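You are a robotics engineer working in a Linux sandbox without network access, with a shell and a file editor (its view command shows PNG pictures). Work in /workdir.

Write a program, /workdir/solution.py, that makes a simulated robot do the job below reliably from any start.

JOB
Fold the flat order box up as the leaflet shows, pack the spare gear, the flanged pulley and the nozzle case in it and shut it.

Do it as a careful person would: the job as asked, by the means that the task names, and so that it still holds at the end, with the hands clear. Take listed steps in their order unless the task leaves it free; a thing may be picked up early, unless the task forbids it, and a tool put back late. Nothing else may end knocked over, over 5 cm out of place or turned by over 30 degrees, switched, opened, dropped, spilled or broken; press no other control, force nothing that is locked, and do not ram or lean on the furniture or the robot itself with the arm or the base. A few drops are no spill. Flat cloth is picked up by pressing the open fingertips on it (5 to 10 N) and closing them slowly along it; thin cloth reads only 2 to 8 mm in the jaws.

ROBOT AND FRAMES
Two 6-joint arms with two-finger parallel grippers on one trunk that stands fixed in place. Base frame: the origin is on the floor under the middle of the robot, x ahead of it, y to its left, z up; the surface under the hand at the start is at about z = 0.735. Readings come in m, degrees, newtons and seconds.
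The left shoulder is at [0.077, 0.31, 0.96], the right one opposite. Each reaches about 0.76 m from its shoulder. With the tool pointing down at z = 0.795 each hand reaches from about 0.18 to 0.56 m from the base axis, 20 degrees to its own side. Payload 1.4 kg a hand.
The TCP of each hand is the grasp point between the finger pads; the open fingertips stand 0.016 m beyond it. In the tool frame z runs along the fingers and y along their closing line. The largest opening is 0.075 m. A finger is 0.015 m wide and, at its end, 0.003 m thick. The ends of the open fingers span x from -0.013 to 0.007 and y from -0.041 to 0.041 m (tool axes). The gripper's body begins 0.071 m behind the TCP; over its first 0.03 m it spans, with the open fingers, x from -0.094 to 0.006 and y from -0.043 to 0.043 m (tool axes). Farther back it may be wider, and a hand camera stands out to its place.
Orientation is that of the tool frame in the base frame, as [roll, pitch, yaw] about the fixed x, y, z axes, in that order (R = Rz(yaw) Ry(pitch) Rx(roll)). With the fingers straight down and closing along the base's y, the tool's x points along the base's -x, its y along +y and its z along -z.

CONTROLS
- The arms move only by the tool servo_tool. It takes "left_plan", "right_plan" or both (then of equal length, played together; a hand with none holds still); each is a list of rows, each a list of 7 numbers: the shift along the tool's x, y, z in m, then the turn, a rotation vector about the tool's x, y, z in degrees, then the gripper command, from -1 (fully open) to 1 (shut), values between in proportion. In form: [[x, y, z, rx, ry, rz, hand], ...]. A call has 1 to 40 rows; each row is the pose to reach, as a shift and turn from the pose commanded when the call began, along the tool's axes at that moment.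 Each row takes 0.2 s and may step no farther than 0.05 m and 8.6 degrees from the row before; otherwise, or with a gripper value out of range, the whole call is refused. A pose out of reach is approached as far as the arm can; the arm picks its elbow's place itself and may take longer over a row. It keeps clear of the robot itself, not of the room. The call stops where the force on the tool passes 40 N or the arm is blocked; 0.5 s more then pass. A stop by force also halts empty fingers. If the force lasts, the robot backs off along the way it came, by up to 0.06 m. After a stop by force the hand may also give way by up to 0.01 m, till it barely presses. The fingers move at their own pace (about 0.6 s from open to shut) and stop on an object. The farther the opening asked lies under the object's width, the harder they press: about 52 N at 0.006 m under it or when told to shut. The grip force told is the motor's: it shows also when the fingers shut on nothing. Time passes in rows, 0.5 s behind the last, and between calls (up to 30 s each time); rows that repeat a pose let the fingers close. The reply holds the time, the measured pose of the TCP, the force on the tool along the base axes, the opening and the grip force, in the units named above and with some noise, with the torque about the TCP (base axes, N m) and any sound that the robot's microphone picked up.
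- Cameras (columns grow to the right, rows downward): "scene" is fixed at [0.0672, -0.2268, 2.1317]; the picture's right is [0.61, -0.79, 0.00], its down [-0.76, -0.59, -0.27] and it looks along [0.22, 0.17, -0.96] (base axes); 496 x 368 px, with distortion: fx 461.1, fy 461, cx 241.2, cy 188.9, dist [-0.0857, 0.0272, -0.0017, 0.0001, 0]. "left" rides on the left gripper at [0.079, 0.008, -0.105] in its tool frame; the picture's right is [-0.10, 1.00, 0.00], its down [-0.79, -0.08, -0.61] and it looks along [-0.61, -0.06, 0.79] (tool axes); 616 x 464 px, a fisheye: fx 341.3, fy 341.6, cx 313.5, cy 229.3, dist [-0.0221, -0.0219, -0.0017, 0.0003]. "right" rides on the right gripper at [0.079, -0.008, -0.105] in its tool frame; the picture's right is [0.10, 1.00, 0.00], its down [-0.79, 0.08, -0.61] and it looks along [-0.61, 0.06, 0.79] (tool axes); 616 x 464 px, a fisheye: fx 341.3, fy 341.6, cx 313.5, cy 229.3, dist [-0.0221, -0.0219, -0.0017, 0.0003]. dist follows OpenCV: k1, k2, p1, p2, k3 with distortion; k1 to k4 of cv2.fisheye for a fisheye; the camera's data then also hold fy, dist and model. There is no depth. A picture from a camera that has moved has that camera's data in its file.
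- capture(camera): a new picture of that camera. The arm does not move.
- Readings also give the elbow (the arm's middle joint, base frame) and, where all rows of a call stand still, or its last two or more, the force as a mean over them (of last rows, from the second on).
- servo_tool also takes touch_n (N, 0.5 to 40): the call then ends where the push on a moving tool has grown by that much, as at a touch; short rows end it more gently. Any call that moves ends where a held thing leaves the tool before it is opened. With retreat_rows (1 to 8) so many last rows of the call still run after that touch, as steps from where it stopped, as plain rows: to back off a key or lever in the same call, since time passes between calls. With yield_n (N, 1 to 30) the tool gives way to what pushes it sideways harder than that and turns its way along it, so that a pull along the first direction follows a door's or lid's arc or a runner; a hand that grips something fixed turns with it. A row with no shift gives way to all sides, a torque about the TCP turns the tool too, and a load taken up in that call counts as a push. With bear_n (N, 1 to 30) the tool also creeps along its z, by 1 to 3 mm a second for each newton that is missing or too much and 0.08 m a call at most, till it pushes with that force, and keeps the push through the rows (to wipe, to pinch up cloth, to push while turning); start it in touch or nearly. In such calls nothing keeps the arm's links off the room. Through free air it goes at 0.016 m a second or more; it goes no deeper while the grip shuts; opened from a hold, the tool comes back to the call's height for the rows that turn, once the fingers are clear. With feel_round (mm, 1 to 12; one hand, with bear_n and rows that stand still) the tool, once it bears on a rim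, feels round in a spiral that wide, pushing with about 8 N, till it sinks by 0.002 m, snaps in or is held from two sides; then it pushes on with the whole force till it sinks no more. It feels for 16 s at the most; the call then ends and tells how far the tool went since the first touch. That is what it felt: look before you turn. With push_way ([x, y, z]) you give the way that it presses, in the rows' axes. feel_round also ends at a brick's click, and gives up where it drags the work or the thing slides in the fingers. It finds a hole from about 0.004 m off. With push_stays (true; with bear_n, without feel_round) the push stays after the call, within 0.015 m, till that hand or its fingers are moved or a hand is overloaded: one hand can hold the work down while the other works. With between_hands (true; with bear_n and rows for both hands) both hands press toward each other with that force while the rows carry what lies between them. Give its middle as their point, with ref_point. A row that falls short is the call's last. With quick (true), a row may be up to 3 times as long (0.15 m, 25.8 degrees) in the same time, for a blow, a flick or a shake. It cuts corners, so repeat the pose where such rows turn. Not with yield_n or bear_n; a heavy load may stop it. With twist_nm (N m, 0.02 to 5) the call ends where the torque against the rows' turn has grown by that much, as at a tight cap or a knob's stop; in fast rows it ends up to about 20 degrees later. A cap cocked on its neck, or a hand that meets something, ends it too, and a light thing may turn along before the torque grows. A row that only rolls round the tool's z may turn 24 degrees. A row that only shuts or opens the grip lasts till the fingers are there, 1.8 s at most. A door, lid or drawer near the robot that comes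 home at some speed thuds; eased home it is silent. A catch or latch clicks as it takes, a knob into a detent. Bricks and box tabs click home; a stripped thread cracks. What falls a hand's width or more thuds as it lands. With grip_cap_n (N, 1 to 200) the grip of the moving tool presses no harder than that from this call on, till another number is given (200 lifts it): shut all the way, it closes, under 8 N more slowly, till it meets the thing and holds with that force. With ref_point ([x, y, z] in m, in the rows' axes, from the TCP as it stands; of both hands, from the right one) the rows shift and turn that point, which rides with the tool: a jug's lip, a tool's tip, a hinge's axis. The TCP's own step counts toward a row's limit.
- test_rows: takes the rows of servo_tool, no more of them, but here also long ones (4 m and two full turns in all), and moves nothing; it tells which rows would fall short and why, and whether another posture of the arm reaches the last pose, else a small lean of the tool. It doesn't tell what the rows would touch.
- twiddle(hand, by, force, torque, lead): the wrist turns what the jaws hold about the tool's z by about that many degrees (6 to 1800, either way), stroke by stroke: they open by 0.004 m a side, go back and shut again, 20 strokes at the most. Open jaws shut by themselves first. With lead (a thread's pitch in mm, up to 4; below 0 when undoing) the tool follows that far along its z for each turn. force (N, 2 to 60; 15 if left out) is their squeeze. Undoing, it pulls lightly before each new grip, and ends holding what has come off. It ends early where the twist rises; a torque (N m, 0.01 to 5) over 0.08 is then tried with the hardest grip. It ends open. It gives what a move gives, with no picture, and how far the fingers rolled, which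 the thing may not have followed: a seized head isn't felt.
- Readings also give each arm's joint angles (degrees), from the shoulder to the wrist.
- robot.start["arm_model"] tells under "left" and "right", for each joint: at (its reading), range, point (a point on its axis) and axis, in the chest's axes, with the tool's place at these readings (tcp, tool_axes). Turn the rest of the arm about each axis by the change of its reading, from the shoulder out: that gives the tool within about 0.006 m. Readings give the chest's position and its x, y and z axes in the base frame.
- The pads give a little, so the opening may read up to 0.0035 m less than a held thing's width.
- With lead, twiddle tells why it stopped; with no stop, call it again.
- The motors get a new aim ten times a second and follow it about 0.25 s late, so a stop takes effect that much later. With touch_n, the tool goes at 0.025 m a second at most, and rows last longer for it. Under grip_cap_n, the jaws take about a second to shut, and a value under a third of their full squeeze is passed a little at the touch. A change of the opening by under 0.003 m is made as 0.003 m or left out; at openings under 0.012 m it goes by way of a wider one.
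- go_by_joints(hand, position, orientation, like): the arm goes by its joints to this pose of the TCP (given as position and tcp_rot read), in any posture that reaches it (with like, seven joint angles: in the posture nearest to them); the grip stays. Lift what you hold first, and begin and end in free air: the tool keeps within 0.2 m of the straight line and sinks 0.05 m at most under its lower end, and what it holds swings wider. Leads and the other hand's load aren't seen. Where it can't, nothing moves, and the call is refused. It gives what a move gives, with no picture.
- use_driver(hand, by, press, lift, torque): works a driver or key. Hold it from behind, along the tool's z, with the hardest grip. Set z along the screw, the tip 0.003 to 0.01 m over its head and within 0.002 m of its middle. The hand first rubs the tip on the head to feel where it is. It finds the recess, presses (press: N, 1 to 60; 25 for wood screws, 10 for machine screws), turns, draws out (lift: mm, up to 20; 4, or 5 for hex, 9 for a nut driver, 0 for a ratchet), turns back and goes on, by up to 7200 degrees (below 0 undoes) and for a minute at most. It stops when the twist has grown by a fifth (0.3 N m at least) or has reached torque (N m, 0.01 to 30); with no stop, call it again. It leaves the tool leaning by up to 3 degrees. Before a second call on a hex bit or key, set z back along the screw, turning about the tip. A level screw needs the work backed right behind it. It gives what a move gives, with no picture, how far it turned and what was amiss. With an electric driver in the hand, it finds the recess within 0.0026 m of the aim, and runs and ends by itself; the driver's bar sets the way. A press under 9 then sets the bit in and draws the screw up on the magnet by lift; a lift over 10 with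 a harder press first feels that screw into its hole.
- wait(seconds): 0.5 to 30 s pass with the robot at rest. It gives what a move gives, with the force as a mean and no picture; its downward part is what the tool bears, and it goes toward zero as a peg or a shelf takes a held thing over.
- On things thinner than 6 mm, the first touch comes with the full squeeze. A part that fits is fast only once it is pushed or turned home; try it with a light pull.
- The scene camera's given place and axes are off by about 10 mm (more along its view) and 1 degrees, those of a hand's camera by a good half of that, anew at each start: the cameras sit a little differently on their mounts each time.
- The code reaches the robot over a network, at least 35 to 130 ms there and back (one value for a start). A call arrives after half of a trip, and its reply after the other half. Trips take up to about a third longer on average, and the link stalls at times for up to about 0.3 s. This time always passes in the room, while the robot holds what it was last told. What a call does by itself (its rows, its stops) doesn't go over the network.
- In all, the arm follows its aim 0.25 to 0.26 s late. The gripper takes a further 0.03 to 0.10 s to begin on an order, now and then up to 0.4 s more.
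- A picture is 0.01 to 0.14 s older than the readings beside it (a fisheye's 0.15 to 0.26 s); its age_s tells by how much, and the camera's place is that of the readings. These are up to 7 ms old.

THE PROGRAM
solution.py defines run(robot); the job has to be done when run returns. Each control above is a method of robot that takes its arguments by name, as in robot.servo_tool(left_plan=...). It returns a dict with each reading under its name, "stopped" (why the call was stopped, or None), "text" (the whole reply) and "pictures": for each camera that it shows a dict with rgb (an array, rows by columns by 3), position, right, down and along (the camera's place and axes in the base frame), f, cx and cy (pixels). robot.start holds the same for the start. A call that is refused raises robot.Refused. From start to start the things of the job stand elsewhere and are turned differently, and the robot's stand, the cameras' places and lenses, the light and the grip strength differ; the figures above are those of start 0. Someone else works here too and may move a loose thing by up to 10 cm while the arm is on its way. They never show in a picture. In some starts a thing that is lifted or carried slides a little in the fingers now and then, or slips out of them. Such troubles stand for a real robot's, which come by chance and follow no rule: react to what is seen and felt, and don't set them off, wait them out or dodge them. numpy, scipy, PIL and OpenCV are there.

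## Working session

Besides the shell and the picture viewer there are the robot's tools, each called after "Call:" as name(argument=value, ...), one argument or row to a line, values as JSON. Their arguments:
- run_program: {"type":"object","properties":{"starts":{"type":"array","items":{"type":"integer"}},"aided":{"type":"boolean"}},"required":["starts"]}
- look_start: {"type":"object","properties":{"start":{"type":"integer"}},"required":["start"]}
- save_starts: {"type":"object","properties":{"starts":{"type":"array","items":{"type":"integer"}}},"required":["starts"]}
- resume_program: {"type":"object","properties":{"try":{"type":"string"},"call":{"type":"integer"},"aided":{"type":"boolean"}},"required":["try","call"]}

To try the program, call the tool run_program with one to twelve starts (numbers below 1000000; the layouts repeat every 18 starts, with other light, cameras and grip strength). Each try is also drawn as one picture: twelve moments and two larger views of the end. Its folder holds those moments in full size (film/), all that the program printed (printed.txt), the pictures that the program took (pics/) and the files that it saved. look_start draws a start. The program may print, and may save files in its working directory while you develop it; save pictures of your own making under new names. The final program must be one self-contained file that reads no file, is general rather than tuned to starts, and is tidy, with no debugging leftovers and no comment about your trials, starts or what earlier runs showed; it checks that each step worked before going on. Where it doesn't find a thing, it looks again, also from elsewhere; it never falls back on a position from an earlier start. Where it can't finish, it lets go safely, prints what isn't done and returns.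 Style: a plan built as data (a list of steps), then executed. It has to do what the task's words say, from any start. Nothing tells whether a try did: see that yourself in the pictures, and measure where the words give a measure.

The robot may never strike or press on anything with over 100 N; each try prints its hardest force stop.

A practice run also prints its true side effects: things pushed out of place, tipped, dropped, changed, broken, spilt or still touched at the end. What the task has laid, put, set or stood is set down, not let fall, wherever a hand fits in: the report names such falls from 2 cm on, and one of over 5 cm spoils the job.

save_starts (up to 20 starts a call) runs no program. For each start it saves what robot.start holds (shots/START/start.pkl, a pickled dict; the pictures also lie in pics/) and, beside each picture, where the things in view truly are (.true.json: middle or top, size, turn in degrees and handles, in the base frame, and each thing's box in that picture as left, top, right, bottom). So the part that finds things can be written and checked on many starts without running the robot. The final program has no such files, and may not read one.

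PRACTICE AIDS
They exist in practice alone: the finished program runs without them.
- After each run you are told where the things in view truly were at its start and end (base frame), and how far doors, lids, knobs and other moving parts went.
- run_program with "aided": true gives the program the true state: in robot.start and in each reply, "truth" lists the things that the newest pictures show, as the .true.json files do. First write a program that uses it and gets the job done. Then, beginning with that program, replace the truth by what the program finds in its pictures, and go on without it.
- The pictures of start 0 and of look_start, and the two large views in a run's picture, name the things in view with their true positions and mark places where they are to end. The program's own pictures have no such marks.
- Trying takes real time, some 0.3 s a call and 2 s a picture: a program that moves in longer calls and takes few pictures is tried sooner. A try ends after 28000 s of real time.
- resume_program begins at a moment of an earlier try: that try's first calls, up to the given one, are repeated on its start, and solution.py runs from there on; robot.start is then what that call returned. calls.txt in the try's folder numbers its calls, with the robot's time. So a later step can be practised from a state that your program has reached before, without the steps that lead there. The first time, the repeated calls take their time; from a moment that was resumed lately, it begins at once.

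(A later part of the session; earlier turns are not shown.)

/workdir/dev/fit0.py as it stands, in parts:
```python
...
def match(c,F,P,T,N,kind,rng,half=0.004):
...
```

Call:
run_program(
  starts=[48,49,50,51,52,53],
  aided=true,
)

```text
start 48: the program ran to its end; ended at 948 s after 403 calls; force stops 0; side effects: none; picture: runs/110_start48/film.png
truly, at the start (base frame, m): flat order box middle [0.458, -0.189, 0.736], turned -150.0 degrees; spare gear middle [0.406, 0.13, 0.754], turned -88.0 degrees; flat order box inside top [0.459, -0.191, 0.738], turned -150.0 degrees; flanged pulley middle [0.489, 0.132, 0.754], turned -88.0 degrees; nozzle case middle [0.572, 0.135, 0.754], turned -84.0 degrees; flat order box right front ear middle [0.307, -0.158, 0.736], turned to -0.0 degrees (shut 90.0, open 0.0); flat order box right side middle [0.358, -0.247, 0.736], turned to 0.0 degrees (shut 90.0, open 0.0); flat order box front wall middle [0.408, -0.102, 0.736], turned to -0.0 degrees (shut 90.0, open 0.0); flat order box wall top middle [0.394, -0.078, 0.736], turned to -0.0 degrees (shut 90.0, open 0.0); flat order box inner wall middle [0.381, -0.055, 0.736], turned to 0.0 degrees (shut 90.0, open 0.0); flat order box right back ear middle [0.409, -0.334, 0.736], turned to 0.0 degrees (shut 90.0, open 0.0); flat order box left front ear middle [0.507, -0.043, 0.736], turned to -0.0 degrees (shut 90.0, open 0.0); flat order box back wall middle [0.509, -0.276, 0.736], turned to -0.0 degrees (shut 90.0, open 0.0); flat order box left side middle [0.559, -0.131, 0.736], turned to 0.0 degrees (shut 90.0, open 0.0); flat order box right lid wing middle [0.467, -0.414, 0.736], turned to 0.0 degrees (shut 90.0, open 0.0); flat order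 box left back ear middle [0.609, -0.218, 0.736], turned to 0.0 degrees (shut 90.0, open 0.0)
truly, at the end (base frame, m): flat order box inside top [0.388, -0.102, 0.738], turned 175.0 degrees; order board middle [0.484, 0.132, 0.74], turned -88.0 degrees; flat order box wall top middle [0.394, -0.027, 0.785], turned to 90.3 degrees (shut 90.0, open 0.0); flat order box right back ear middle [0.317, -0.168, 0.761], turned to 89.4 degrees (shut 90.0, open 0.0); flat order box front wall middle [0.395, -0.023, 0.761], turned to 89.4 degrees (shut 90.0, open 0.0); flat order box back wall middle [0.381, -0.177, 0.761], turned to 87.5 degrees (shut 90.0, open 0.0); flat order box inner wall middle [0.394, -0.03, 0.761], turned to 88.8 degrees (shut 90.0, open 0.0); flat order box lid flap middle [0.394, -0.035, 0.761], turned to 85.8 degrees (shut 90.0, open 0.0); flat order box right lid wing middle [0.301, -0.097, 0.764], turned to 90.9 degrees (shut 90.0, open 0.0); flat order box lid middle [0.387, -0.107, 0.783], turned to 93.9 degrees (shut 90.0, open 0.0); flat order box right side middle [0.297, -0.092, 0.761], turned to 89.4 degrees (shut 90.0, open 0.0)
truly, parts that move: flat order box right front ear turns from 90 (shut) to 0 (open) degrees: -0 at the start, -51.9 to 156.7 on the way, 89.6 at the end; flat order box right side turns from 90 (shut) to 0 (open) degrees: 0 at the start, 0 to 155.9 on the way, 89.4 at the end; flat order box front wall turns from 90 (shut) to 0 (open) degrees: -0 at the start, -11.1 to 90.5 on the way, 89.4 at the end; flat order box wall top turns from 90 (shut) to 0 (open) degrees: -0 at the start, -0.2 to 98.4 on the way, 90.3 at the end; flat order box inner wall turns from 90 (shut) to 0 (open) degrees: 0 at the start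, -0.1 to 111.2 on the way, 88.8 at the end; flat order box right back ear turns from 90 (shut) to 0 (open) degrees: 0 at the start, -52.2 to 158.8 on the way, 89.4 at the end; flat order box left front ear turns from 90 (shut) to 0 (open) degrees: -0 at the start, -28.5 to 151.7 on the way, 89.6 at the end; flat order box back wall turns from 90 (shut) to 0 (open) degrees: -0 at the start, -0.7 to 90.5 on the way, 87.5 at the end

start 49: the program ran to its end; ended at 1004 s after 432 calls; force stops 0; side effects: none; picture: runs/110_start49/film.png
truly, at the start (base frame, m): flat order box middle [0.487, -0.176, 0.736], turned -174.0 degrees; spare gear middle [0.397, 0.159, 0.754], turned -102.0 degrees; flat order box inside top [0.487, -0.178, 0.738], turned -174.0 degrees; flanged pulley middle [0.478, 0.142, 0.754], turned -102.0 degrees; nozzle case middle [0.559, 0.125, 0.754], turned -98.0 degrees; flat order box right front ear middle [0.362, -0.086, 0.736], turned to -0.0 degrees (shut 90.0, open 0.0); flat order box right side middle [0.372, -0.188, 0.736], turned to 0.0 degrees (shut 90.0, open 0.0); flat order box front wall middle [0.477, -0.076, 0.736], turned to -0.0 degrees (shut 90.0, open 0.0); flat order box right back ear middle [0.382, -0.288, 0.736], turned to 0.0 degrees (shut 90.0, open 0.0); flat order box wall top middle [0.474, -0.049, 0.736], turned to -0.0 degrees (shut 90.0, open 0.0); flat order box inner wall middle [0.471, -0.022, 0.736], turned to 0.0 degrees (shut 90.0, open 0.0); flat order box back wall middle [0.497, -0.277, 0.736], turned to -0.0 degrees (shut 90.0, open 0.0); flat order box right lid wing middle [0.402, -0.385, 0.736], turned to 0.0 degrees (shut 90.0, open 0.0); flat order box left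 front ear middle [0.592, -0.063, 0.736], turned to -0.0 degrees (shut 90.0, open 0.0); flat order box left side middle [0.602, -0.165, 0.736], turned to 0.0 degrees (shut 90.0, open 0.0); order board middle [0.473, 0.143, 0.74], turned -102.0 degrees
truly, at the end (base frame, m): flat order box inside top [0.399, -0.095, 0.738], turned 176.0 degrees; order board middle [0.473, 0.143, 0.74], turned -102.0 degrees; flat order box wall top middle [0.404, -0.02, 0.785], turned to 90.0 degrees (shut 90.0, open 0.0); flat order box front wall middle [0.404, -0.016, 0.761], turned to 89.4 degrees (shut 90.0, open 0.0); flat order box right back ear middle [0.33, -0.162, 0.761], turned to 89.5 degrees (shut 90.0, open 0.0); flat order box inner wall middle [0.404, -0.023, 0.761], turned to 89.1 degrees (shut 90.0, open 0.0); flat order box lid flap middle [0.404, -0.028, 0.76], turned to 85.2 degrees (shut 90.0, open 0.0); flat order box back wall middle [0.394, -0.17, 0.761], turned to 87.5 degrees (shut 90.0, open 0.0); flat order box right side middle [0.308, -0.087, 0.761], turned to 89.6 degrees (shut 90.0, open 0.0); flat order box right lid wing middle [0.312, -0.092, 0.764], turned to 90.8 degrees (shut 90.0, open 0.0); flat order box lid middle [0.399, -0.1, 0.782], turned to 94.5 degrees (shut 90.0, open 0.0); flat order box left side middle [0.491, -0.099, 0.761], turned to 89.6 degrees (shut 90.0, open 0.0)
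truly, parts that move: flat order box right front ear turns from 90 (shut) to 0 (open) degrees: -0 at the start, -24 to 156.6 on the way, 89.6 at the end; flat order box right side turns from 90 (shut) to 0 (open) degrees: 0 at the start, 0 to 147.8 on the way, 89.6 at the end; flat order box front wall turns from 90 (shut) to 0 (open) degrees: -0 at the start, -6 to 91.3 on the way, 89.4 at the end; flat order box right back ear turns from 90 (shut) to 0 (open) degrees: 0 at the start, -24.1 to 159.3 on the way, 89.5 at the end; flat order box wall top turns from 90 (shut) to 0 (open) degrees: -0 at the start, -0.2 to 98.5 on the way, 90 at the end; flat order box inner wall turns from 90 (shut) to 0 (open) degrees: 0 at the start, -0.4 to 110.1 on the way, 89.1 at the end; flat order box back wall turns from 90 (shut) to 0 (open) degrees: -0 at the start, -1.4 to 90.5 on the way, 87.5 at the end; flat order box right lid wing turns from 90 (shut) to 0 (open) degrees: 0 at the start, -0.7 to 167.4 on the way, 90.8 at the end

start 50: the program ran to its end; ended at 1092 s after 455 calls; force stops 0; side effects: none; picture: runs/110_start50/film.png
truly, at the start (base frame, m): flat order box middle [0.471, -0.171, 0.736], turned 150.0 degrees; spare gear middle [0.445, 0.203, 0.754], turned -112.0 degrees; flat order box inside top [0.47, -0.172, 0.738], turned 150.0 degrees; flanged pulley middle [0.522, 0.172, 0.754], turned -112.0 degrees; nozzle case middle [0.599, 0.14, 0.754], turned -108.0 degrees; flat order box right back ear middle [0.321, -0.199, 0.736], turned to 0.0 degrees (shut 90.0, open 0.0); flat order box right side middle [0.371, -0.112, 0.736], turned to 0.0 degrees (shut 90.0, open 0.0); flat order box right lid wing middle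 [0.28, -0.29, 0.736], turned to 0.0 degrees (shut 90.0, open 0.0); flat order box back wall middle [0.421, -0.258, 0.736], turned to -0.0 degrees (shut 90.0, open 0.0); flat order box right front ear middle [0.423, -0.024, 0.736], turned to -0.0 degrees (shut 90.0, open 0.0); flat order box lid middle [0.372, -0.34, 0.736], turned to 0.0 degrees (shut 90.0, open 0.0); flat order box front wall middle [0.522, -0.084, 0.736], turned to -0.0 degrees (shut 90.0, open 0.0); flat order box lid flap middle [0.327, -0.419, 0.736], turned to 0.0 degrees (shut 90.0, open 0.0); flat order box wall top middle [0.536, -0.06, 0.736], turned to -0.0 degrees (shut 90.0, open 0.0); flat order box left back ear middle [0.521, -0.315, 0.736], turned to 0.0 degrees (shut 90.0, open 0.0); flat order box inner wall middle [0.549, -0.037, 0.736], turned to 0.0 degrees (shut 90.0, open 0.0)
truly, at the end (base frame, m): flat order box inside top [0.403, -0.103, 0.738], turned 175.0 degrees; order board middle [0.518, 0.174, 0.74], turned -112.0 degrees; flat order box wall top middle [0.41, -0.028, 0.785], turned to 89.6 degrees (shut 90.0, open 0.0); flat order box right back ear middle [0.333, -0.169, 0.761], turned to 89.5 degrees (shut 90.0, open 0.0); flat order box front wall middle [0.41, -0.025, 0.761], turned to 89.4 degrees (shut 90.0, open 0.0); flat order box back wall middle [0.397, -0.179, 0.761], turned to 87.5 degrees (shut 90.0, open 0.0); flat order box inner wall middle [0.409, -0.032, 0.761], turned to 89.5 degrees (shut 90.0, open 0.0); flat order box lid flap middle [0.409, -0.037, 0.76], turned to 85.3 degrees (shut 90.0, open 0.0); flat order box right lid wing middle [0.317, -0.099, 0.764], turned to 93.2 degrees (shut 90.0, open 0.0); flat order box lid middle [0.403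, -0.109, 0.782], turned to 94.3 degrees (shut 90.0, open 0.0); flat order box right side middle [0.312, -0.094, 0.761], turned to 89.5 degrees (shut 90.0, open 0.0)
truly, parts that move: flat order box right back ear turns from 90 (shut) to 0 (open) degrees: 0 at the start, -43.9 to 159.1 on the way, 89.5 at the end; flat order box right side turns from 90 (shut) to 0 (open) degrees: 0 at the start, 0 to 153.3 on the way, 89.5 at the end; flat order box right lid wing turns from 90 (shut) to 0 (open) degrees: 0 at the start, 0 to 172 on the way, 93.2 at the end; flat order box back wall turns from 90 (shut) to 0 (open) degrees: -0 at the start, -0.3 to 90.5 on the way, 87.5 at the end; flat order box right front ear turns from 90 (shut) to 0 (open) degrees: -0 at the start, -43.5 to 157.1 on the way, 89.6 at the end; flat order box lid turns from 90 (shut) to 0 (open) degrees: 0 at the start, -0.3 to 94.3 on the way, 94.3 at the end; flat order box front wall turns from 90 (shut) to 0 (open) degrees: -0 at the start, -5.2 to 91.1 on the way, 89.4 at the end; flat order box lid flap turns from 90 (shut) to 0 (open) degrees: 0 at the start, -18.2 to 128.5 on the way, 85.3 at the end

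start 51: the program ran to its end; ended at 1052 s after 436 calls; force stops 0; side effects: none; picture: runs/110_start51/film.png
truly, at the start (base frame, m): flat order box middle [0.471, -0.177, 0.736], turned 166.0 degrees; spare gear middle [0.408, 0.197, 0.754], turned -119.0 degrees; flat order box inside top [0.47, -0.179, 0.738], turned 166.0 degrees; flanged pulley middle [0.48, 0.157, 0.754], turned -119.0 degrees; nozzle case middle [0.553, 0.116, 0.754], turned -115.0 degrees; flat order box right side middle [0.359, -0.149, 0.736], turned to 0.0 degrees (shut 90.0, open 0.0); flat order box right back ear middle [0.334, -0.246, 0.736], turned to 0.0 degrees (shut 90.0, open 0.0); flat order box right front ear middle [0.384, -0.05, 0.736], turned to -0.0 degrees (shut 90.0, open 0.0); flat order box right lid wing middle [0.319, -0.344, 0.736], turned to 0.0 degrees (shut 90.0, open 0.0); flat order box back wall middle [0.446, -0.275, 0.736], turned to -0.0 degrees (shut 90.0, open 0.0); flat order box front wall middle [0.496, -0.08, 0.736], turned to -0.0 degrees (shut 90.0, open 0.0); flat order box wall top middle [0.503, -0.053, 0.736], turned to -0.0 degrees (shut 90.0, open 0.0); flat order box lid middle [0.422, -0.368, 0.736], turned to 0.0 degrees (shut 90.0, open 0.0); flat order box inner wall middle [0.509, -0.027, 0.736], turned to 0.0 degrees (shut 90.0, open 0.0); flat order box left side middle [0.583, -0.206, 0.736], turned to 0.0 degrees (shut 90.0, open 0.0); flat order box left back ear middle [0.558, -0.303, 0.736], turned to 0.0 degrees (shut 90.0, open 0.0)
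truly, at the end (base frame, m): flat order box inside top [0.394, -0.098, 0.738], turned 174.0 degrees; order board middle [0.476, 0.159, 0.74], turned -119.0 degrees; flat order box wall top middle [0.402, -0.023, 0.785], turned to 89.8 degrees (shut 90.0, open 0.0); flat order box right back ear middle [0.322, -0.162, 0.761], turned to 89.5 degrees (shut 90.0, open 0.0); flat order box front wall middle [0.403, -0.02, 0.761], turned to 89.4 degrees (shut 90.0, open 0.0); flat order box back wall middle [0.386, -0.173, 0.761], turned to 87.6 degrees (shut 90.0, open 0.0); flat order box inner wall middle [0.402, -0.027, 0.761], turned to 89.4 degrees (shut 90.0, open 0.0); flat order box lid flap middle [0.401, -0.031, 0.759], turned to 84.9 degrees (shut 90.0, open 0.0); flat order box lid middle [0.394, -0.103, 0.781], turned to 94.8 degrees (shut 90.0, open 0.0); flat order box right side middle [0.303, -0.086, 0.761], turned to 89.6 degrees (shut 90.0, open 0.0); flat order box right lid wing middle [0.309, -0.091, 0.763], turned to 94.5 degrees (shut 90.0, open 0.0); flat order box left lid wing middle [0.479, -0.11, 0.763], turned to 94.0 degrees (shut 90.0, open 0.0); flat order box left side middle [0.485, -0.106, 0.761], turned to 89.7 degrees (shut 90.0, open 0.0)
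truly, parts that move: flat order box right side turns from 90 (shut) to 0 (open) degrees: 0 at the start, 0 to 155.5 on the way, 89.6 at the end; flat order box right back ear turns from 90 (shut) to 0 (open) degrees: 0 at the start, -51.3 to 159 on the way, 89.5 at the end; flat order box right front ear turns from 90 (shut) to 0 (open) degrees: -0 at the start, -51 to 157.2 on the way, 89.6 at the end; flat order box right lid wing turns from 90 (shut) to 0 (open) degrees: 0 at the start, 0 to 172 on the way, 94.5 at the end; flat order box back wall turns from 90 (shut) to 0 (open) degrees: -0 at the start, -0.6 to 90.5 on the way, 87.6 at the end; flat order box front wall turns from 90 (shut) to 0 (open) degrees: -0 at the start, -2.3 to 90.5 on the way, 89.4 at the end; flat order box wall top turns from 90 (shut) to 0 (open) degrees: -0 at the start, -0.2 to 98.3 on the way, 89.8 at the end; flat order box lid turns from 90 (shut) to 0 (open) degrees: 0 at the start, -0.4 to 94.8 on the way, 94.8 at the end

start 52: the program ran to its end; ended at 958 s after 407 calls; force stops 0; side effects: none; picture: runs/110_start52/film.png
truly, at the start (base frame, m): flat order box middle [0.483, -0.194, 0.736], turned 169.0 degrees; spare gear middle [0.419, 0.177, 0.754], turned -96.0 degrees; flat order box inside top [0.482, -0.196, 0.738], turned 169.0 degrees; flanged pulley middle [0.501, 0.168, 0.754], turned -96.0 degrees; nozzle case middle [0.584, 0.159, 0.754], turned -92.0 degrees; order board middle [0.496, 0.169, 0.74], turned -96.0 degrees; flat order box right side middle [0.369, -0.173, 0.736], turned to 0.0 degrees (shut 90.0, open 0.0); flat order box right front ear middle [0.388, -0.072, 0.736], turned to -0.0 degrees (shut 90.0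, open 0.0); flat order box right back ear middle [0.351, -0.271, 0.736], turned to 0.0 degrees (shut 90.0, open 0.0); flat order box inner wall middle [0.511, -0.042, 0.736], turned to 0.0 degrees (shut 90.0, open 0.0); flat order box front wall middle [0.501, -0.095, 0.736], turned to -0.0 degrees (shut 90.0, open 0.0); flat order box back wall middle [0.464, -0.293, 0.736], turned to -0.0 degrees (shut 90.0, open 0.0); flat order box wall top middle [0.506, -0.068, 0.736], turned to -0.0 degrees (shut 90.0, open 0.0); flat order box right lid wing middle [0.342, -0.37, 0.736], turned to 0.0 degrees (shut 90.0, open 0.0); flat order box lid middle [0.446, -0.387, 0.736], turned to 0.0 degrees (shut 90.0, open 0.0); flat order box left side middle [0.596, -0.215, 0.736], turned to 0.0 degrees (shut 90.0, open 0.0)
truly, at the end (base frame, m): flat order box middle [0.45, -0.198, 0.737], turned -168.0 degrees; spare gear middle [0.419, 0.177, 0.754], turned -96.0 degrees; flat order box inside top [0.45, -0.2, 0.738], turned -168.0 degrees; flanged pulley middle [0.501, 0.168, 0.754], turned -96.0 degrees; nozzle case middle [0.584, 0.159, 0.754], turned -92.0 degrees; flat order box right lid wing middle [0.388, -0.415, 0.737], turned to 0.2 degrees (shut 90.0, open 0.0); order board middle [0.496, 0.169, 0.74], turned -96.0 degrees; flat order box right back ear middle [0.402, -0.288, 0.761], turned to 80.9 degrees (shut 90.0, open 0.0); flat order box right side middle [0.36, -0.218, 0.761], turned to 89.6 degrees (shut 90.0, open 0.0); flat order box lid middle [0.491, -0.39, 0.737], turned to 0.0 degrees (shut 90.0, open 0.0); flat order box lid flap middle [0.51, -0.479, 0.737], turned to 0.0 degrees (shut 90.0, open 0.0); flat order box back wall middle [0.471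, -0.297, 0.737], turned to -0.0 degrees (shut 90.0, open 0.0); flat order box left back ear middle [0.53, -0.26, 0.761], turned to 83.0 degrees (shut 90.0, open 0.0); flat order box right front ear middle [0.372, -0.135, 0.761], turned to 80.8 degrees (shut 90.0, open 0.0); flat order box inner wall middle [0.425, -0.08, 0.779], turned to 55.4 degrees (shut 90.0, open 0.0); flat order box left lid wing middle [0.594, -0.371, 0.737], turned to 0.3 degrees (shut 90.0, open 0.0)
truly, parts that move: flat order box right side turns from 90 (shut) to 0 (open) degrees: 0 at the start, 0 to 153.7 on the way, 89.6 at the end; flat order box right front ear turns from 90 (shut) to 0 (open) degrees: -0 at the start, -44.6 to 157.2 on the way, 80.8 at the end; flat order box right back ear turns from 90 (shut) to 0 (open) degrees: 0 at the start, -45 to 158.9 on the way, 80.9 at the end; flat order box inner wall turns from 90 (shut) to 0 (open) degrees: 0 at the start, -0.7 to 110.8 on the way, 55.4 at the end; flat order box front wall turns from 90 (shut) to 0 (open) degrees: -0 at the start, -7.8 to 91.1 on the way, 17.4 at the end; flat order box back wall turns from 90 (shut) to 0 (open) degrees: -0 at the start, -1.4 to 2.1 on the way, -0 at the end; flat order box wall top turns from 90 (shut) to 0 (open) degrees: -0 at the start, -0.2 to 98.2 on the way, 31.8 at the end; flat order box right lid wing turns from 90 (shut) to 0 (open) degrees: 0 at the start, 0 to 0.2 on the way, 0.2 at the end

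start 53: the program ran to its end; ended at 1072 s after 475 calls; force stops 0; side effects: none; picture: runs/110_start53/film.png
truly, at the start (base frame, m): flat order box middle [0.455, -0.176, 0.736], turned 153.0 degrees; spare gear middle [0.396, 0.193, 0.754], turned -107.0 degrees; flat order box inside top [0.454, -0.178, 0.738], turned 153.0 degrees; flanged pulley middle [0.476, 0.169, 0.754], turned -107.0 degrees; nozzle case middle [0.555, 0.145, 0.754], turned -103.0 degrees; flat order box right side middle [0.352, -0.125, 0.736], turned to 0.0 degrees (shut 90.0, open 0.0); flat order box right back ear middle [0.307, -0.214, 0.736], turned to 0.0 degrees (shut 90.0, open 0.0); flat order box back wall middle [0.41, -0.267, 0.736], turned to -0.0 degrees (shut 90.0, open 0.0); flat order box right lid wing middle [0.272, -0.308, 0.736], turned to 0.0 degrees (shut 90.0, open 0.0); flat order box right front ear middle [0.398, -0.033, 0.736], turned to -0.0 degrees (shut 90.0, open 0.0); flat order box lid middle [0.367, -0.352, 0.736], turned to 0.0 degrees (shut 90.0, open 0.0); flat order box front wall middle [0.5, -0.086, 0.736], turned to -0.0 degrees (shut 90.0, open 0.0); flat order box wall top middle [0.512, -0.062, 0.736], turned to -0.0 degrees (shut 90.0, open 0.0); flat order box left back ear middle [0.514, -0.318, 0.736], turned to 0.0 degrees (shut 90.0, open 0.0); flat order box left side middle [0.559, -0.228, 0.736], turned to 0.0 degrees (shut 90.0, open 0.0); flat order box inner wall middle [0.524, -0.038, 0.736], turned to 0.0 degrees (shut 90.0, open 0.0)
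truly, at the end (base frame, m): flat order box inside top [0.408, -0.104, 0.738], turned 175.0 degrees; order board middle [0.471, 0.17, 0.74], turned -107.0 degrees; flat order box right back ear middle [0.338, -0.17, 0.761], turned to 89.5 degrees (shut 90.0, open 0.0); flat order box wall top middle [0.415, -0.029, 0.785], turned to 89.9 degrees (shut 90.0, open 0.0); flat order box back wall middle [0.402, -0.18, 0.761], turned to 87.5 degrees (shut 90.0, open 0.0); flat order box front wall middle [0.415, -0.026, 0.761], turned to 89.4 degrees (shut 90.0, open 0.0); flat order box inner wall middle [0.414, -0.033, 0.761], turned to 89.3 degrees (shut 90.0, open 0.0); flat order box lid flap middle [0.414, -0.038, 0.761], turned to 85.8 degrees (shut 90.0, open 0.0); flat order box lid middle [0.408, -0.11, 0.783], turned to 93.9 degrees (shut 90.0, open 0.0); flat order box right lid wing middle [0.321, -0.1, 0.764], turned to 88.1 degrees (shut 90.0, open 0.0); flat order box right side middle [0.317, -0.095, 0.761], turned to 89.4 degrees (shut 90.0, open 0.0); flat order box left side middle [0.5, -0.11, 0.761], turned to 89.4 degrees (shut 90.0, open 0.0)
truly, parts that move: flat order box right side turns from 90 (shut) to 0 (open) degrees: 0 at the start, 0 to 147.1 on the way, 89.4 at the end; flat order box right back ear turns from 90 (shut) to 0 (open) degrees: 0 at the start, -22.1 to 159.1 on the way, 89.5 at the end; flat order box back wall turns from 90 (shut) to 0 (open) degrees: -0 at the start, -1 to 90.5 on the way, 87.5 at the end; flat order box right lid wing turns from 90 (shut) to 0 (open) degrees: 0 at the start, 0 to 161.6 on the way, 88.1 at the end; flat order box right front ear turns from 90 (shut) to 0 (open) degrees: -0 at the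 start, -21.9 to 156.7 on the way, 89.6 at the end; flat order box lid turns from 90 (shut) to 0 (open) degrees: 0 at the start, -0.3 to 93.9 on the way, 93.9 at the end; flat order box front wall turns from 90 (shut) to 0 (open) degrees: -0 at the start, -9.7 to 91.3 on the way, 89.4 at the end; flat order box wall top turns from 90 (shut) to 0 (open) degrees: -0 at the start, -0.2 to 98.9 on the way, 89.9 at the end
```

```bash
cd /workdir; python3 lg.py 110; python3 lg.py 110 52 9:13
```

```text
48: [] [1] rs20, rs36, [2] rs37, ls13, ls29, [3] rs81, rs44, ls86 lfe-11 lbe-12, [4] rs84 rfe-11 rbe-12, rs93 rfe-29 rbe-29, [5] rfe81, [6] rbe82, [7] lbe80, lbe83, [8] lfe78, [9] t6, t11, [10] t60, [11] f42 t45, [12] f90 t91 i92, !l229:t+11 [13] [14] b33 l34 fl-0, [15] b42 l37, [16] l31 rw75, [17] rw78, b36 rw88, [18] b34 lw81, [19] lw94, [20] b37 l31 fl56, [21] [22] [23] ?l352.74 fl55, [24] fl55, b46 l38, [25] l64, l69 fl66, b89 l93 fl88, [26] <LEFT []>
49: [] [1] rs20, rs35, [2] { as far as the arm can: row 16 (row 16: the arm would meet the robot's body; short by 0.002 m and 6.0 degrees)} { q 30,1,150,8,101,14 tip 282,-199,783 cam 163,-219,868 wrist 251,-189,968 228,-202,1037 other 3,6,109,61,88,-1} <RECOVER ['a move fell short']> ls0, ls1, rs33, ls9, ls27, ls38, [3] rs82, rs42, ls88 lfe-12 lbe-14, [4] rs85 rfe-17 rbe-12, !r147:rfe-7 [5] rfe-16, rs81 rfe82, [6] rbe82, [7] lbe79, lbe83, [8] lfe80, [9] t5, t9, [10] t61, [11] f43 t44, [12] f89 t82 i95, [13] [14] b32 l33 fl1, [15] b41 l34, [16] l30 rw78, [17] rw92, [18] b35 l31 lw85, [19] l27 lw95, [20] b31 l35 fl53, [21] !l336:l+7 [22] !l355:l+7 !l367:l+7 [23] !l374:l+7 !l379:l+8 fl43, !l386:l+8 [24] fl43, fl49, !r391:l+10 b46 l35, !r397:fl-9 [25] !l400:fl-8 !r403:fl-7 l67, l69 fl70, b88 l94 fl88, [26] <LEFT []>
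50: [] [1] rs12, rs29, rs40, [2] ?r63.76 rs40, ls18, ls32, [3] rs80, rs41, ls90 lfe-19 lbe-20, [4] rs83 rfe-10 rbe-10, rs92 rfe-23 rbe-25, [5] rfe84, [6] rbe83, [7] lbe80, lbe84, [8] lfe79, [9] t-0, t5, t7, t11, [10] t60, [11] f41 t45, [12] f91 t82 i94, [13] [14] b33 l33 fl1, [15] b41 l34, !r312:l+7 [16] rw77, [17] b35 rw95, [18] l26 lw80, [19] lw94, [20] b34 l30 fl54, [21] [22] [23] fl55, fl54, fl54, [24] fl53, b45 l34, [25] b91 l63, l67 fl73, b88 l95 fl88, [26] <LEFT []>
51: [] [1] rs19, rs34, [2] rs37, ls5, ls17, ls31, [3] rs79, rs42, ls90 lfe-26 lbe-23, [4] rs84 rfe-11 rbe-11, rs93 rfe-28 rbe-28, [5] rfe82, [6] rbe82, [7] ls89 lbe80, lbe84, [8] lfe80, [9] t3, t6, t8, [10] t60, [11] f41 t45, [12] f90 t81 i90, !l254:i-10 [13] [14] b34 l33 fl1, [15] b40 l35, [16] l31 rw82, [17] rw95, [18] lw81, [19] lw94, [20] b33 l36 fl50, [21] !l334:l+7 rs90, !l339:l+7 rw97, !l346:l+9 [22] !l353:l+9 !l358:l+10 !l365:l+8 [23] fl51, fl51, fl51, [24] l29 fl51, b46 l35 rw93, [25] l62, l65 fl66, b88 l88 fl88, [26] fl86, l94, <LEFT []>
52: [] [1] rs22, rs35, [2] rs37, ls3, ls17, ls31, [3] rs82, rs45, ls88 lfe-16 lbe-14, [4] rs83 rfe-11 rbe-10, rs90 rfe-23 rbe-24, [5] rfe82, [6] rbe82, [7] lbe80, lbe84, [8] lfe79, [9] t3, t7, t8, [10] t64, [11] f42 t45, [12] <RECOVER ['a move was stopped: stopped in row 10 (left hand): the arm w> f41 t93 i-33, !r272:f-10t+47i-39 f46 t76 i-20, !r272:t+30i-26 t76 i-20, !r275:t+30i-26 f49 t64 i-13, !l278:t+18i-19 f89 t75 i87, !l296:i-21 [13] !l300:f+36 ?l300.74 <RECOVER ['the left hand does not hold the front wall'] @439,-176,191 f> !r311:f+45t+76i+28 !r311:f+45t+78i+30 !l314:f+47t+28i+27 <RECOVER ['the left hand does not hold the front wall'] @456,-201,191 f> !r325:f+73t+56i+46 !r325:f+73 ?r325.61 !l328:f+72t+66i+43 <RECOVER ['the left hand does not hold the front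 wall']> !r339:f+72t+103i+57 !r339:f+72t+103i+57 !l342:f+71t+112i+70 <RECOVER ['the left hand does not hold the front wall']> !r353:f+72t+115i+70 !r353:f+72t+116i+70 !l356:f+71t+129i+61 <RECOVER ['the left hand does not hold the front wall']> !r367:f+71t+135i+56 !r367:f+71t+134i+56 !l370:f+73t+135i+56 <RECOVER ['the left hand does not hold the front wall']> !r381:f+72t+131i+53 !r381:f+72t+130i+53 !l384:f+72t+135i+49 <RECOVER ['the left hand does not hold the front wall']> !r395:f+72t+141i+48 !r395:f+72t+140i+50 !l398:f+73t+140i+51 <LEFT ['press the tabs home']>
53: [] [1] rs10, rs27, rs29, rs39, [2] rs41, ls4, ls21, ls33, [3] rs85, !l128:rs+7 rs41, ls86 lfe-9 lbe-9, [4] rs83 rfe-9 rbe-9, rs84 rfe-9 rbe-9, [5] rfe82, [6] rbe82, [7] ls84 lbe79, lbe83, [8] lfe81, [9] t4, t6, t8, [10] t61, [11] f37 t48, [12] f89 t82 i96, [13] [14] b32 l34 fl2, [15] b41 l36, [16] l31 rw78, [17] rw89, [18] b32 lw79, [19] lw86, b31 lw94, [20] b34 l34 fl53, [21] [22] l31, [23] fl53, fl53, fl53, [24] fl52, b47 l35, !r440:fl-7 [25] !l443:fl-7 l38, l64, l68 fl68, b88 l94 fl88, [26] <LEFT []>
09 start the inner wall (call 193, 447s)
r197 n124 .89 | E -2,3,0
r207 n144 .87 t~3 | @412,-158,193 t=6 lfe=76 | E -2,2,0
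r209 n127 .94 | E -2,2,1
r218 n143 .84 t~7 | t=9 | E -2,2,1
r220 n132 .91 | E -2,2,1
r230 n137 .86 t~8 | @413,-161,193 t=11 | E -2,2,0
10 curl the inner wall up (call 230, 526s)
r232 n124 .84 | E -2,3,0
l235 n146 .94 | E -2,2,0
l242 n155 .93 t~64 | t=63 i=4 lfe=78 | E -2,3,0
11 lift the front wall (call 242, 551s)
l244 n148 .93 | E -2,3,0
l249 n148 .93 f~42 t~45 | f=41 t=46 i=2 rs=85 ls=82 | E -2,2,1 ls+5
12 roll the front wall over the ears (call 249, 567s)
l251 n124 .89 | E -2,3,1 ls+4
!! stopped in row 10 (left hand): the arm was blocked (hand on something outside); the commanded pose is now the measured one
RECOVER ['a move was stopped: stopped in row 10 (left hand): the arm was blocked (hand on something outside); the commanded pose is now the measured one'] @415,-164,193 f
r272 n203 .92 f~41(3) t~93(7) i~-33(5) rfe~88 lfe~86 | f=51 t=46 i=6 rfe=87 ls=88 lfe=86 | E -2,4,0 f-10 t+47 i-39
r272 n204 .90 f~46 t~76(7) i~-20(6) rfe~88 lfe~86 | E -2,4,1 f-5 t+30 i-26
r275 n124 .91 t~76(6) i~-20(6) | E -3,3,1 f-5 t+30 i-26
l278 n104 .90 f~49 t~64(4) i~-13(5) | E 2,-2,0 t+18 i-19
!! stopped in row 3 (left hand): the held thing left the tool; the commanded pose is now the measured one
!! stopped in row 2 (left hand): the held thing left the tool; the commanded pose is now the measured one
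l296 n125 .92 f~89 t~75(5) i~87(5) rfe~89(6) lfe~89(6) | f=90 t=70 i=108 rfe=90 lfe=90 | E 1,0,0 t+5 i-21
13 press the tabs home (call 296, 667s)
l300 n159 .74 t~64(4) i~86(4) rfe~88(3) lfe~89(6) | f=52 t=47 i=63 rfe=87 lfe=86 | E -1,1,0 f+36 t+17 i+23
RECOVER ['the left hand does not hold the front wall'] @439,-176,191 f=45 t=56 i=67 ls=91 lfe=88
r311 n196 .90 t~123(5) i~92(5) lfe~85 | @419,-158,192 t=47 i=63 ls=88 lfe=85 | E -2,3,0 f+45 t+76 i+28
r311 n194 .89 t~125(10) i~93(6) lfe~85(3) | E -2,3,0 f+45 t+78 i+30
l314 n159 .78 t~75(5) i~91(5) | E -1,1,0 f+47 t+28 i+27
RECOVER ['the left hand does not hold the front wall'] @456,-201,191 f=1 t=27 i=67 rfe=81 lfe=78
r325 n202 .88 t~88(4) i~101(4) | @450,-198,192 f=17 t=32 i=55 | E -1,2,0 f+73 t+56 i+46 rfe+7 lfe+9
r325 n204 .61 t~55(4) i~76(3) | E -9,36,0 f+73 t+23 i+21 rfe+7 lfe+9
l328 n155 .81 t~97(4) i~99(4) | E -1,1,0 f+72 t+66 i+43 rfe+7 lfe+9
RECOVER ['the left hand does not hold the front wall']
r339 n218 .85 t~134(6) i~112(7) | E -1,2,0 f+72 t+103 i+57 rfe+6 lfe+9
r339 n218 .86 t~134(6) i~112(7) | E -1,2,0 f+72 t+103 i+57 rfe+6 lfe+8
l342 n167 .84 t~143(3) i~125(3) | E -2,3,0 f+71 t+112 i+70 rfe+5 lfe+8
RECOVER ['the left hand does not hold the front wall']
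r353 n220 .83 t~147(6) i~126(7) | E -3,2,0 f+72 t+115 i+70 rfe+5 lfe+7
r353 n220 .83 t~147(6) i~126(7) | E -2,2,0 f+72 t+116 i+70 rfe+5 lfe+7
l356 n158 .87 t~161(3) i~116(3) | E -3,2,0 f+71 t+129 i+61 rfe+4 lfe+7
RECOVER ['the left hand does not hold the front wall']
r367 n218 .87 t~166(5) i~111(7) | E -3,2,0 f+71 t+135 i+56 rfe+4 lfe+6
r367 n218 .87 t~166(5) i~111(7) | E -3,2,0 f+71 t+134 i+56 rfe+4 lfe+6
l370 n157 .86 t~167(3) i~111(4) | E -1,1,0 f+73 t+135 i+56 lfe+6
RECOVER ['the left hand does not hold the front wall']
r381 n219 .86 t~162(5) i~108(7) rfe~83 lfe~80 | E -2,2,0 f+72 t+131 i+53
r381 n219 .86 t~162(5) i~109(7) rfe~83 lfe~83 | E -2,1,0 f+72 t+130 i+53 lfe+5
l384 n161 .86 t~166(3) i~104(4) | E -1,1,0 f+72 t+135 i+49 lfe+5
RECOVER ['the left hand does not hold the front wall']
r395 n215 .86 t~173(5) i~104(7) rfe~83 lfe~83 | E -1,1,0 f+72 t+141 i+48 lfe+5
r395 n215 .86 t~171(6) i~105(7) rfe~83 lfe~83 | E -1,1,0 f+72 t+140 i+50 lfe+5
l398 n151 .85 t~172(5) i~106(6) | E 0,1,0 f+73 t+140 i+51 lfe+5
LEFT ['press the tabs home']
```

```bash
cd /workdir; awk '/^11 lift/,/^  r311/' runs/110_start52/full.txt | cut -c1-200; echo; awk '/^12 roll/,/^14 /' runs/110_start53/full.txt | cut -c1-160
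```

```text
11 lift the front wall (call 242, 551s) 
     l 13,-152,68 e 1,-2,-2 F -1,2,-3 R 0,0,1 w30 
  l244 n148 .93  |  | E -2,3,0 
     l -1,-138,33 e 1,-1,-2 F 0,0,0 R -3,1,1 w2 
     l -1,-112,67 e 1,-4,-3 F 0,0,-1 R -2,2,0 w2 f=42 t=46 i=2 rs=85 ls=82 
     l 1,-116,121 e -1,0,3 F 0,0,2 R 2,-4,-1 w40 
     l 25,-144,111 e -1,0,3 F 0,0,-1 R 0,0,1 w40 
  l249 n148 .93 f~42 t~45 | f=41 t=46 i=2 rs=85 ls=82  | E -2,2,1 ls+5
12 roll the front wall over the ears (call 249, 567s) 
     l 1,-150,115 e -1,-2,0 F 0,0,-3 R -3,3,0 w48 
  l251 n124 .89  |  | E -2,3,1 ls+4
     l 0,-150,76 e 0,-2,-1 F -1,0,-3 R -2,2,2 w48 
     l 0,-151,74 e 0,0,1 F -1,0,-2 R -2,1,0 w48 
     l 0,-122,81 e 0,3,2 F 0,0,1 R -2,5,-1 w48 f=51 t=53 lfe=80 
     l 0,-100,78 e 0,4,2 F 0,1,0 R -2,4,1 w48 f=60 t=68 i=4 rfe=84 ls=81 lfe=82 
     l 0,-81,68 e 0,5,3 F 1,0,1 R -3,6,1 w48 f=71 t=80 rfe=86 lfe=89 
     l 0,-66,60 e 0,5,0 F 0,0,-2 R -2,4,2 w48 f=85 i=7 rfe=100 ls=85 lfe=106 
     l 1,-59,51 e -1,4,-3 F -1,3,-7 R -6,9,6 w48 f=91 t=86 i=9 rs=90 rfe=104 ls=90 
     l 1,-58,46 e -1,3,-6 F -1,3,-11 R -3,5,11 w44 t=89 i=14 rs=92 rfe=99 ls=92 lfe=103 
     l 1,-56,44 e -1,0,-15 F -1,3,-13 R 0,2,15 w41 i=19 
   !! stopped in row 10 (left hand): the arm was blocked (hand on something outside); the commanded pose is now the measured one
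     l -1,-61,49 e 0,0,0 F 0,0,0 R -1,2,1 w44 @415,-164,193 f=83 t=84 i=10 rfe=89 lfe=89 
  RECOVER ['a move was stopped: stopped in row 10 (left hand): the arm was blocked (hand on something outside); the commanded pose is now the measured one'] @415,-164,193 f=83 t=84 i=10 rs=91 rfe=89 l
     l -1,-58,51 e 0,-2,-1 F 0,0,0 R 2,-2,0 w64 t=80 
     l 11,-71,85 e 1,-4,-1 F 1,-2,1 R 3,-4,-2 w64 f=51 t=46 i=6 rfe=87 ls=88 lfe=86 
     l 13,-74,91 e -1,-1,1 F 1,-2,3 R 0,1,-3 w64 rs=90 
     r 0,40,8 e 0,-2,1 F 0,0,1 R -1,0,2 w20 
     r 8,69,32 e -2,-3,5 F 1,1,4 R -1,0,-2 w20 
     r 8,67,89 e -2,-1,3 F 1,2,5 R 0,0,-2 w20 
     l -24,-446,185 e -1,1,0 F 0,0,0 R 1,0,0 w75 
     r 32,4,187 e 1,1,1 F 0,0,-1 R 1,0,0 w75 
  r272 n203 .92 f~41(3) t~93(7) i~-33(5) rfe~88 lfe~86 | f=51 t=46 i=6 rfe=87 ls=88 lfe=86  | E -2,4,0 f-10 t+47 i-39
  r272 n204 .90 f~46 t~76(7) i~-20(6) rfe~88 lfe~86 |  | E -2,4,1 f-5 t+30 i-26
     r 204,236,215 e -1,1,0 F 0,0,1 R 1,-1,0 w75 
     r 1,40,22 e -1,0,0 F 0,0,0 R 0,0,1 w0 
  r275 n124 .91 t~76(6) i~-20(6) |  | E -3,3,1 f-5 t+30 i-26
     r 0,40,9 e 0,0,-3 F -1,-1,-21 R -1,1,22 w0 
     l -1,-142,120 e 1,0,-1 F 0,0,-1 R 0,0,1 w48 
  l278 n104 .90 f~49 t~64(4) i~-13(5) |  | E 2,-2,0 t+18 i-19
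     l 0,-141,82 e 0,0,-2 F 0,0,-1 R -2,4,1 w48 
     l 1,-142,79 e -1,2,2 F 0,0,1 R 0,0,1 w48 
     l 0,-111,80 e 0,4,3 F 0,1,0 R -2,5,0 w48 f=63 t=54 
     l 1,-101,77 e -1,5,4 F 0,0,1 R -4,6,2 w48 f=67 t=62 
     l 1,-82,67 e -1,7,5 F 1,0,3 R -4,6,2 w48 f=78 t=74 i=8 lfe=88 
     l 0,-69,56 e -1,10,6 F 0,1,-2 R -2,5,1 w48 f=90 t=81 rfe=90 lfe=93 
     l 1,-57,43 e -1,2,9 F 0,2,-4 R -4,6,3 w48 t=94 i=11 lfe=90 
     l 2,-58,31 e -2,3,17 F 0,1,-5 R 3,-1,5 w45 t=98 i=23 
     l 2,-59,31 e -2,2,11 F 0,2,-7 R 3,-3,6 w43 i=26 
   !! stopped in row 3 (left hand): the held thing left the tool; the commanded pose is now the measured one
     l 2,-63,28 e -2,3,-4 F -1,3,-9 R -4,8,9 w35 i=35 
     r 4,32,9 e -1,2,-2 F 0,0,-20 R 1,0,25 w0 
     l 2,-63,28 e -2,3,-4 F -1,3,-9 R -4,8,9 w35 
   !! stopped in row 2 (left hand): the held thing left the tool; the commanded pose is now the measured one
     l 1,-68,27 e -1,4,-11 F -1,4,-11 R -6,10,10 w28 i=47 
     r 7,31,9 e -4,2,-3 F -1,0,-20 R -3,1,23 w0 
     l 1,-68,27 e -1,4,-11 F -1,4,-11 R -6,10,10 w28 
     l 0,-77,29 e 0,5,-2 F -1,1,-2 R -8,12,2 w9 t=69 i=111 
     l 1,-75,30 e -1,2,0 F 0,1,-18 R 1,-2,16 w10 t=72 i=108 
     l -3,-74,106 e 3,1,4 F 1,-1,4 R -4,7,-1 w30 t=70 
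     l 20,-120,111 e 2,-1,6 F 1,-1,3 R 3,-4,0 w30 
  l296 n125 .92 f~89 t~75(5) i~87(5) rfe~89(6) lfe~89(6) | f=90 t=70 i=108 rfe=90 lfe=90  | E 1,0,0 t+5 i-21
13 press the tabs home (call 296, 667s) 
     r 3,39,52 e 1,-3,5 F 1,1,6 R 2,0,-2 w0 f=52 t=47 i=63 rfe=87 lfe=86 
     r 203,232,218 e 1,3,-3 F 0,0,6 R 0,0,-1 w75 
     l 23,-70,59 e 0,-3,2 F 0,0,1 R -1,2,0 w40 
  l300 n159 .74 t~64(4) i~86(4) rfe~88(3) lfe~89(6) | f=52 t=47 i=63 rfe=87 lfe=86  | E -1,1,0 f+36 t+17 i+23
     l -3,-51,54 e 3,-22,-32 F -3,1,-10 R -4,2,9 w0 @439,-176,191 f=45 t=56 i=67 ls=91 lfe=88 
  RECOVER ['the left hand does not hold the front wall'] @439,-176,191 f=45 t=56 i=67 ls=91 lfe=88 
     l -4,-44,55 e 4,-29,-33 F -2,0,-8 R -2,0,8 w20 t=55 i=69 
     l 14,-64,57 e 6,-9,-1 F 2,-2,2 R 3,-2,0 w20 @419,-158,192 
     l 18,-74,86 e 2,1,8 F 1,-1,3 R 3,-6,-1 w20 t=47 i=63 ls=88 lfe=85 
     r 202,234,218 e 1,3,-3 F 0,0,6 R 2,-1,0 w75 
     r 202,234,218 e 1,3,-3 F 0,0,6 R 1,-1,-1 w75 
     l -16,-453,184 e 0,1,1 F 0,0,0 R 3,-1,-1 w75 
     r 34,2,185 e -1,3,2 F 0,0,2 R -3,-1,-1 w75 
  r311 n196 .90 t~123(5) i~92(5) lfe~85 | @419,-158,192 t=47 i=63 ls=88 lfe=85  | E -2,3,0 f+45 t+76 i+28

12 roll the front wall over the ears (call 265, 610s) 
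     l -2,-155,112 e 2,-2,-1 F 0,0,-3 R 0,-1,0 w48 
  l267 n124 .91  |  | E -14,1,0 
     l -1,-154,72 e 1,-1,-1 F 0,0,-3 R -1,0,2 w48 
     l 0,-156,70 e 0,1,1 F 0,0,-2 R -2,2,2 w48 
     l 0,-125,80 e 0,2,1 F 0,0,1 R -2,4,1 w48 f=48 t=55 
     l 0,-99,78 e 0,2,2 F 0,1,0 R -2,5,0 w48 f=61 t=68 rfe=83 lfe=82 
     l 0,-80,70 e 0,3,1 F 1,1,1 R -4,5,2 w48 f=72 t=78 i=4 rfe=87 lfe=88 
     l 0,-65,61 e 0,2,-2 F 0,1,-1 R -4,7,3 w48 f=85 i=5 rs=84 rfe=104 ls=84 lfe=105 
     l 1,-58,51 e -1,3,-4 F 0,2,-4 R -4,7,6 w48 f=91 t=84 i=9 rs=89 rfe=110 ls=89 lfe=110 
     l 0,-56,47 e 0,0,-8 F 0,3,-10 R 1,-1,12 w45 t=87 i=12 rs=92 ls=92 lfe=109 
     l 1,-54,46 e -1,-3,-19 F -1,4,-16 R -1,2,16 w41 rfe=109 
     l 1,-57,52 e -1,-2,-2 F 0,7,0 R 0,4,0 w42 t=74 i=4 rfe=99 lfe=98 
     l 1,-54,46 e -1,-3,-3 F 0,5,-3 R -6,10,3 w42 t=89 
     l 0,-52,37 e 0,-3,4 F 0,1,-3 R -5,8,4 w46 t=99 i=12 rfe=90 lfe=90 
     l 0,-53,29 e 0,-4,5 F 0,1,-6 R 2,-2,5 w43 i=26 
   !! stopped in row 2 (left hand): the held thing left the tool; the commanded pose is now the measured one
   !! stopped in row 3 (left hand): the held thing left the tool; the commanded pose is now the measured one
   !! stopped in row 3 (left hand): the held thing left the tool; the commanded pose is now the measured one
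   !! stopped in row 3 (left hand): the held thing left the tool; the commanded pose is now the measured one
     l 0,-56,20 e 0,-4,4 F 0,1,-5 R -4,7,5 w36 i=41 
     r -2,39,5 e 3,2,1 F 0,0,-19 R 2,2,19 w0 
     l 0,-56,20 e 0,-4,4 F 0,1,-5 R -4,7,5 w36 
     r -2,39,5 e 3,2,1 F 0,0,-19 R 2,2,19 w0 
     l 0,-56,20 e 0,-4,4 F 0,1,-5 R -4,7,5 w36 
     r -2,39,5 e 3,2,1 F 0,0,-19 R 2,2,19 w0 
     l 0,-56,20 e 0,-4,4 F 0,1,-5 R -4,7,5 w36 
     r -2,39,5 e 3,2,1 F 0,0,-19 R 2,2,19 w0 
     l 0,-56,20 e 0,-4,4 F 0,1,-5 R -4,7,5 w36 
   !! stopped in row 1 (left hand): the held thing left the tool; the commanded pose is now the measured one
     l 0,-61,17 e 0,-2,3 F 0,1,-3 R 1,1,4 w27 i=56 
     r -2,38,5 e 3,3,2 F 1,1,-18 R 3,2,19 w0 
     l 0,-61,17 e 0,-2,3 F 0,1,-3 R 1,1,4 w27 
     l -1,-70,18 e 1,-2,0 F -1,0,-3 R -6,9,1 w9 t=69 i=111 
   !! heard: click, click
     l -2,-68,18 e 2,-5,0 F 0,0,-16 R -1,4,15 w9 t=80 i=100 
     l -1,-72,100 e 1,-1,-2 F 0,0,0 R -4,5,-1 w30 f=90 
     l 37,-74,109 e -4,2,6 F 0,-1,5 R 4,-7,1 w30 
  l292 n114 .91 f~89 t~82(5) i~96(7) rfe~89(4) lfe~89(4) | @419,-166,195 f=90 t=80 i=99 rs=91 rfe=90 ls=91 lfe=90  | E -14,0,-1 
13 press the tabs home (call 292, 651s) 
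     l -38,-449,183 e 0,-2,2 F 0,0,0 R 3,-1,0 w75 
     r 5,40,49 e -4,-1,8 F 1,1,5 R 1,1,-2 w0 @418,-167,195 
   # right 20 0,0,-90
     r 2,-69,64 e -2,-3,8 F 0,-1,-1 R 1,0,2 w0 
  r296 n117 .94 t~84(4) i~95(6) rfe~89(4) lfe~89(4) |  | E -13,1,-1 t+4 i-4
     r 4,-68,51 e -4,-4,9 F -1,-1,-1 R -1,-1,4 w0 i=99 
     r 3,-68,52 e -3,-4,8 F 0,-1,1 R 3,1,2 w0 
     r 2,-71,53 e -2,-1,7 F 0,0,5 R 4,2,-2 w0 
     r 5,-73,48 e -5,1,4 F 0,0,-24 R 1,0,26 w0 t=90 i=89 
     r 4,-70,83 e -4,-2,9 F 1,1,7 R 0,-1,-1 w0 
14 raise the back wall and the lid (call 301, 678s) t=90 i=89 
```

```bash
cd /workdir; cat > /tmp/rs.py <<'EOF'
import glob,re,sys
for d in sorted(glob.glob('/workdir/runs/*_start*')):
    if int(d.split('/')[-1][:3])<int(sys.argv[1]): continue
    try: L=open(d+'/full.txt').read().split('\n')
    except: continue
    step=None; out=[]; last=''
    for k,l in enumerate(L):
        if l[:2].isdigit(): step=int(l[:2])
        if step in(12,13):
            if 'click' in l: out.append('click%d'%step)
            if 'blocked' in l and '!!' in l: out.append('BLOCK')
            m=re.match(r'\s+l (\S+) e (\S+) F (\S+) R \S+ w(\d+)(.*)',l)
            if m and step==12:
                z=int(m.group(1).split(',')[2]); F=[int(x) for x in m.group(3).split(',')]
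                if int(m.group(4))<13 and F[2]<-10: out.append('press@%s w%s%s'%(m.group(1),m.group(4),m.group(5).rstrip()))
                if 40<=int(m.group(4))<=44 and F[1]>=6 and F[2]>-3: out.append('letup')
                e=re.findall(r'[rl]fe=(\d+)',l)
                if e and max(map(int,e))>100 and 'ear' not in out: out.append('ear')
    if out: print(d.split('/')[-1],' '.join(out))
EOF
python3 /tmp/rs.py 85
```

```text
107_start43 ear click12 press@0,-72,24 w10 t=80 i=101
107_start44 ear letup click12 press@-2,-71,23 w9 t=80 i=101
107_start45 ear click12 press@-1,-70,23 w10 t=80 i=101
107_start46 ear click12 press@1,-69,9 w9 t=80 i=101
107_start47 ear click12 press@1,-71,16 w9 t=80 i=100
110_start48 ear click12 press@0,-73,23 w10 t=80 i=100
110_start49 ear letup click12 press@-1,-71,22 w9 t=80 i=101
110_start50 ear click12 press@1,-71,21 w10 t=80 i=101
110_start51 click12 press@-1,-71,20 w10 t=80 i=101
110_start52 ear BLOCK press@1,-75,30 w10 t=72 i=108
110_start53 ear letup click12 press@-2,-68,18 w9 t=80 i=100
```

```bash
cd /workdir; ls runs/110_start52 | head -50 | tr '\n' ' '; sed -n 258,264p runs/110_start52/calls.txt | cut -c1-400; grep -h -B1 "blocked" runs/*/log.txt | grep -c blocked; grep -l blocked runs/*/log.txt | tr '\n' ' '
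```

```text
calls.txt ck_00.pkl ck_01.pkl ck_02.pkl ck_03.pkl ck_04.pkl ck_05.pkl ck_06.pkl ck_07.pkl ck_08.pkl ck_09.pkl ck_10.pkl ck_11.pkl ck_12.pkl ck_13.pkl film film.png full.txt log.txt looks.pkl pics printed.txt solution.py start.pkl 258 581.5 s servo_tool
259 582.9 s servo_tool
260 584.6 s servo_tool
261 587.7 s servo_tool
262 589.1 s servo_tool
263 590.0 s servo_tool
264 590.8 s servo_tool
14
runs/013_start3/log.txt runs/048_start3/log.txt runs/049_start3/log.txt runs/050_start3/log.txt runs/051_start3/log.txt runs/099_start33/log.txt runs/110_start52/log.txt 
```

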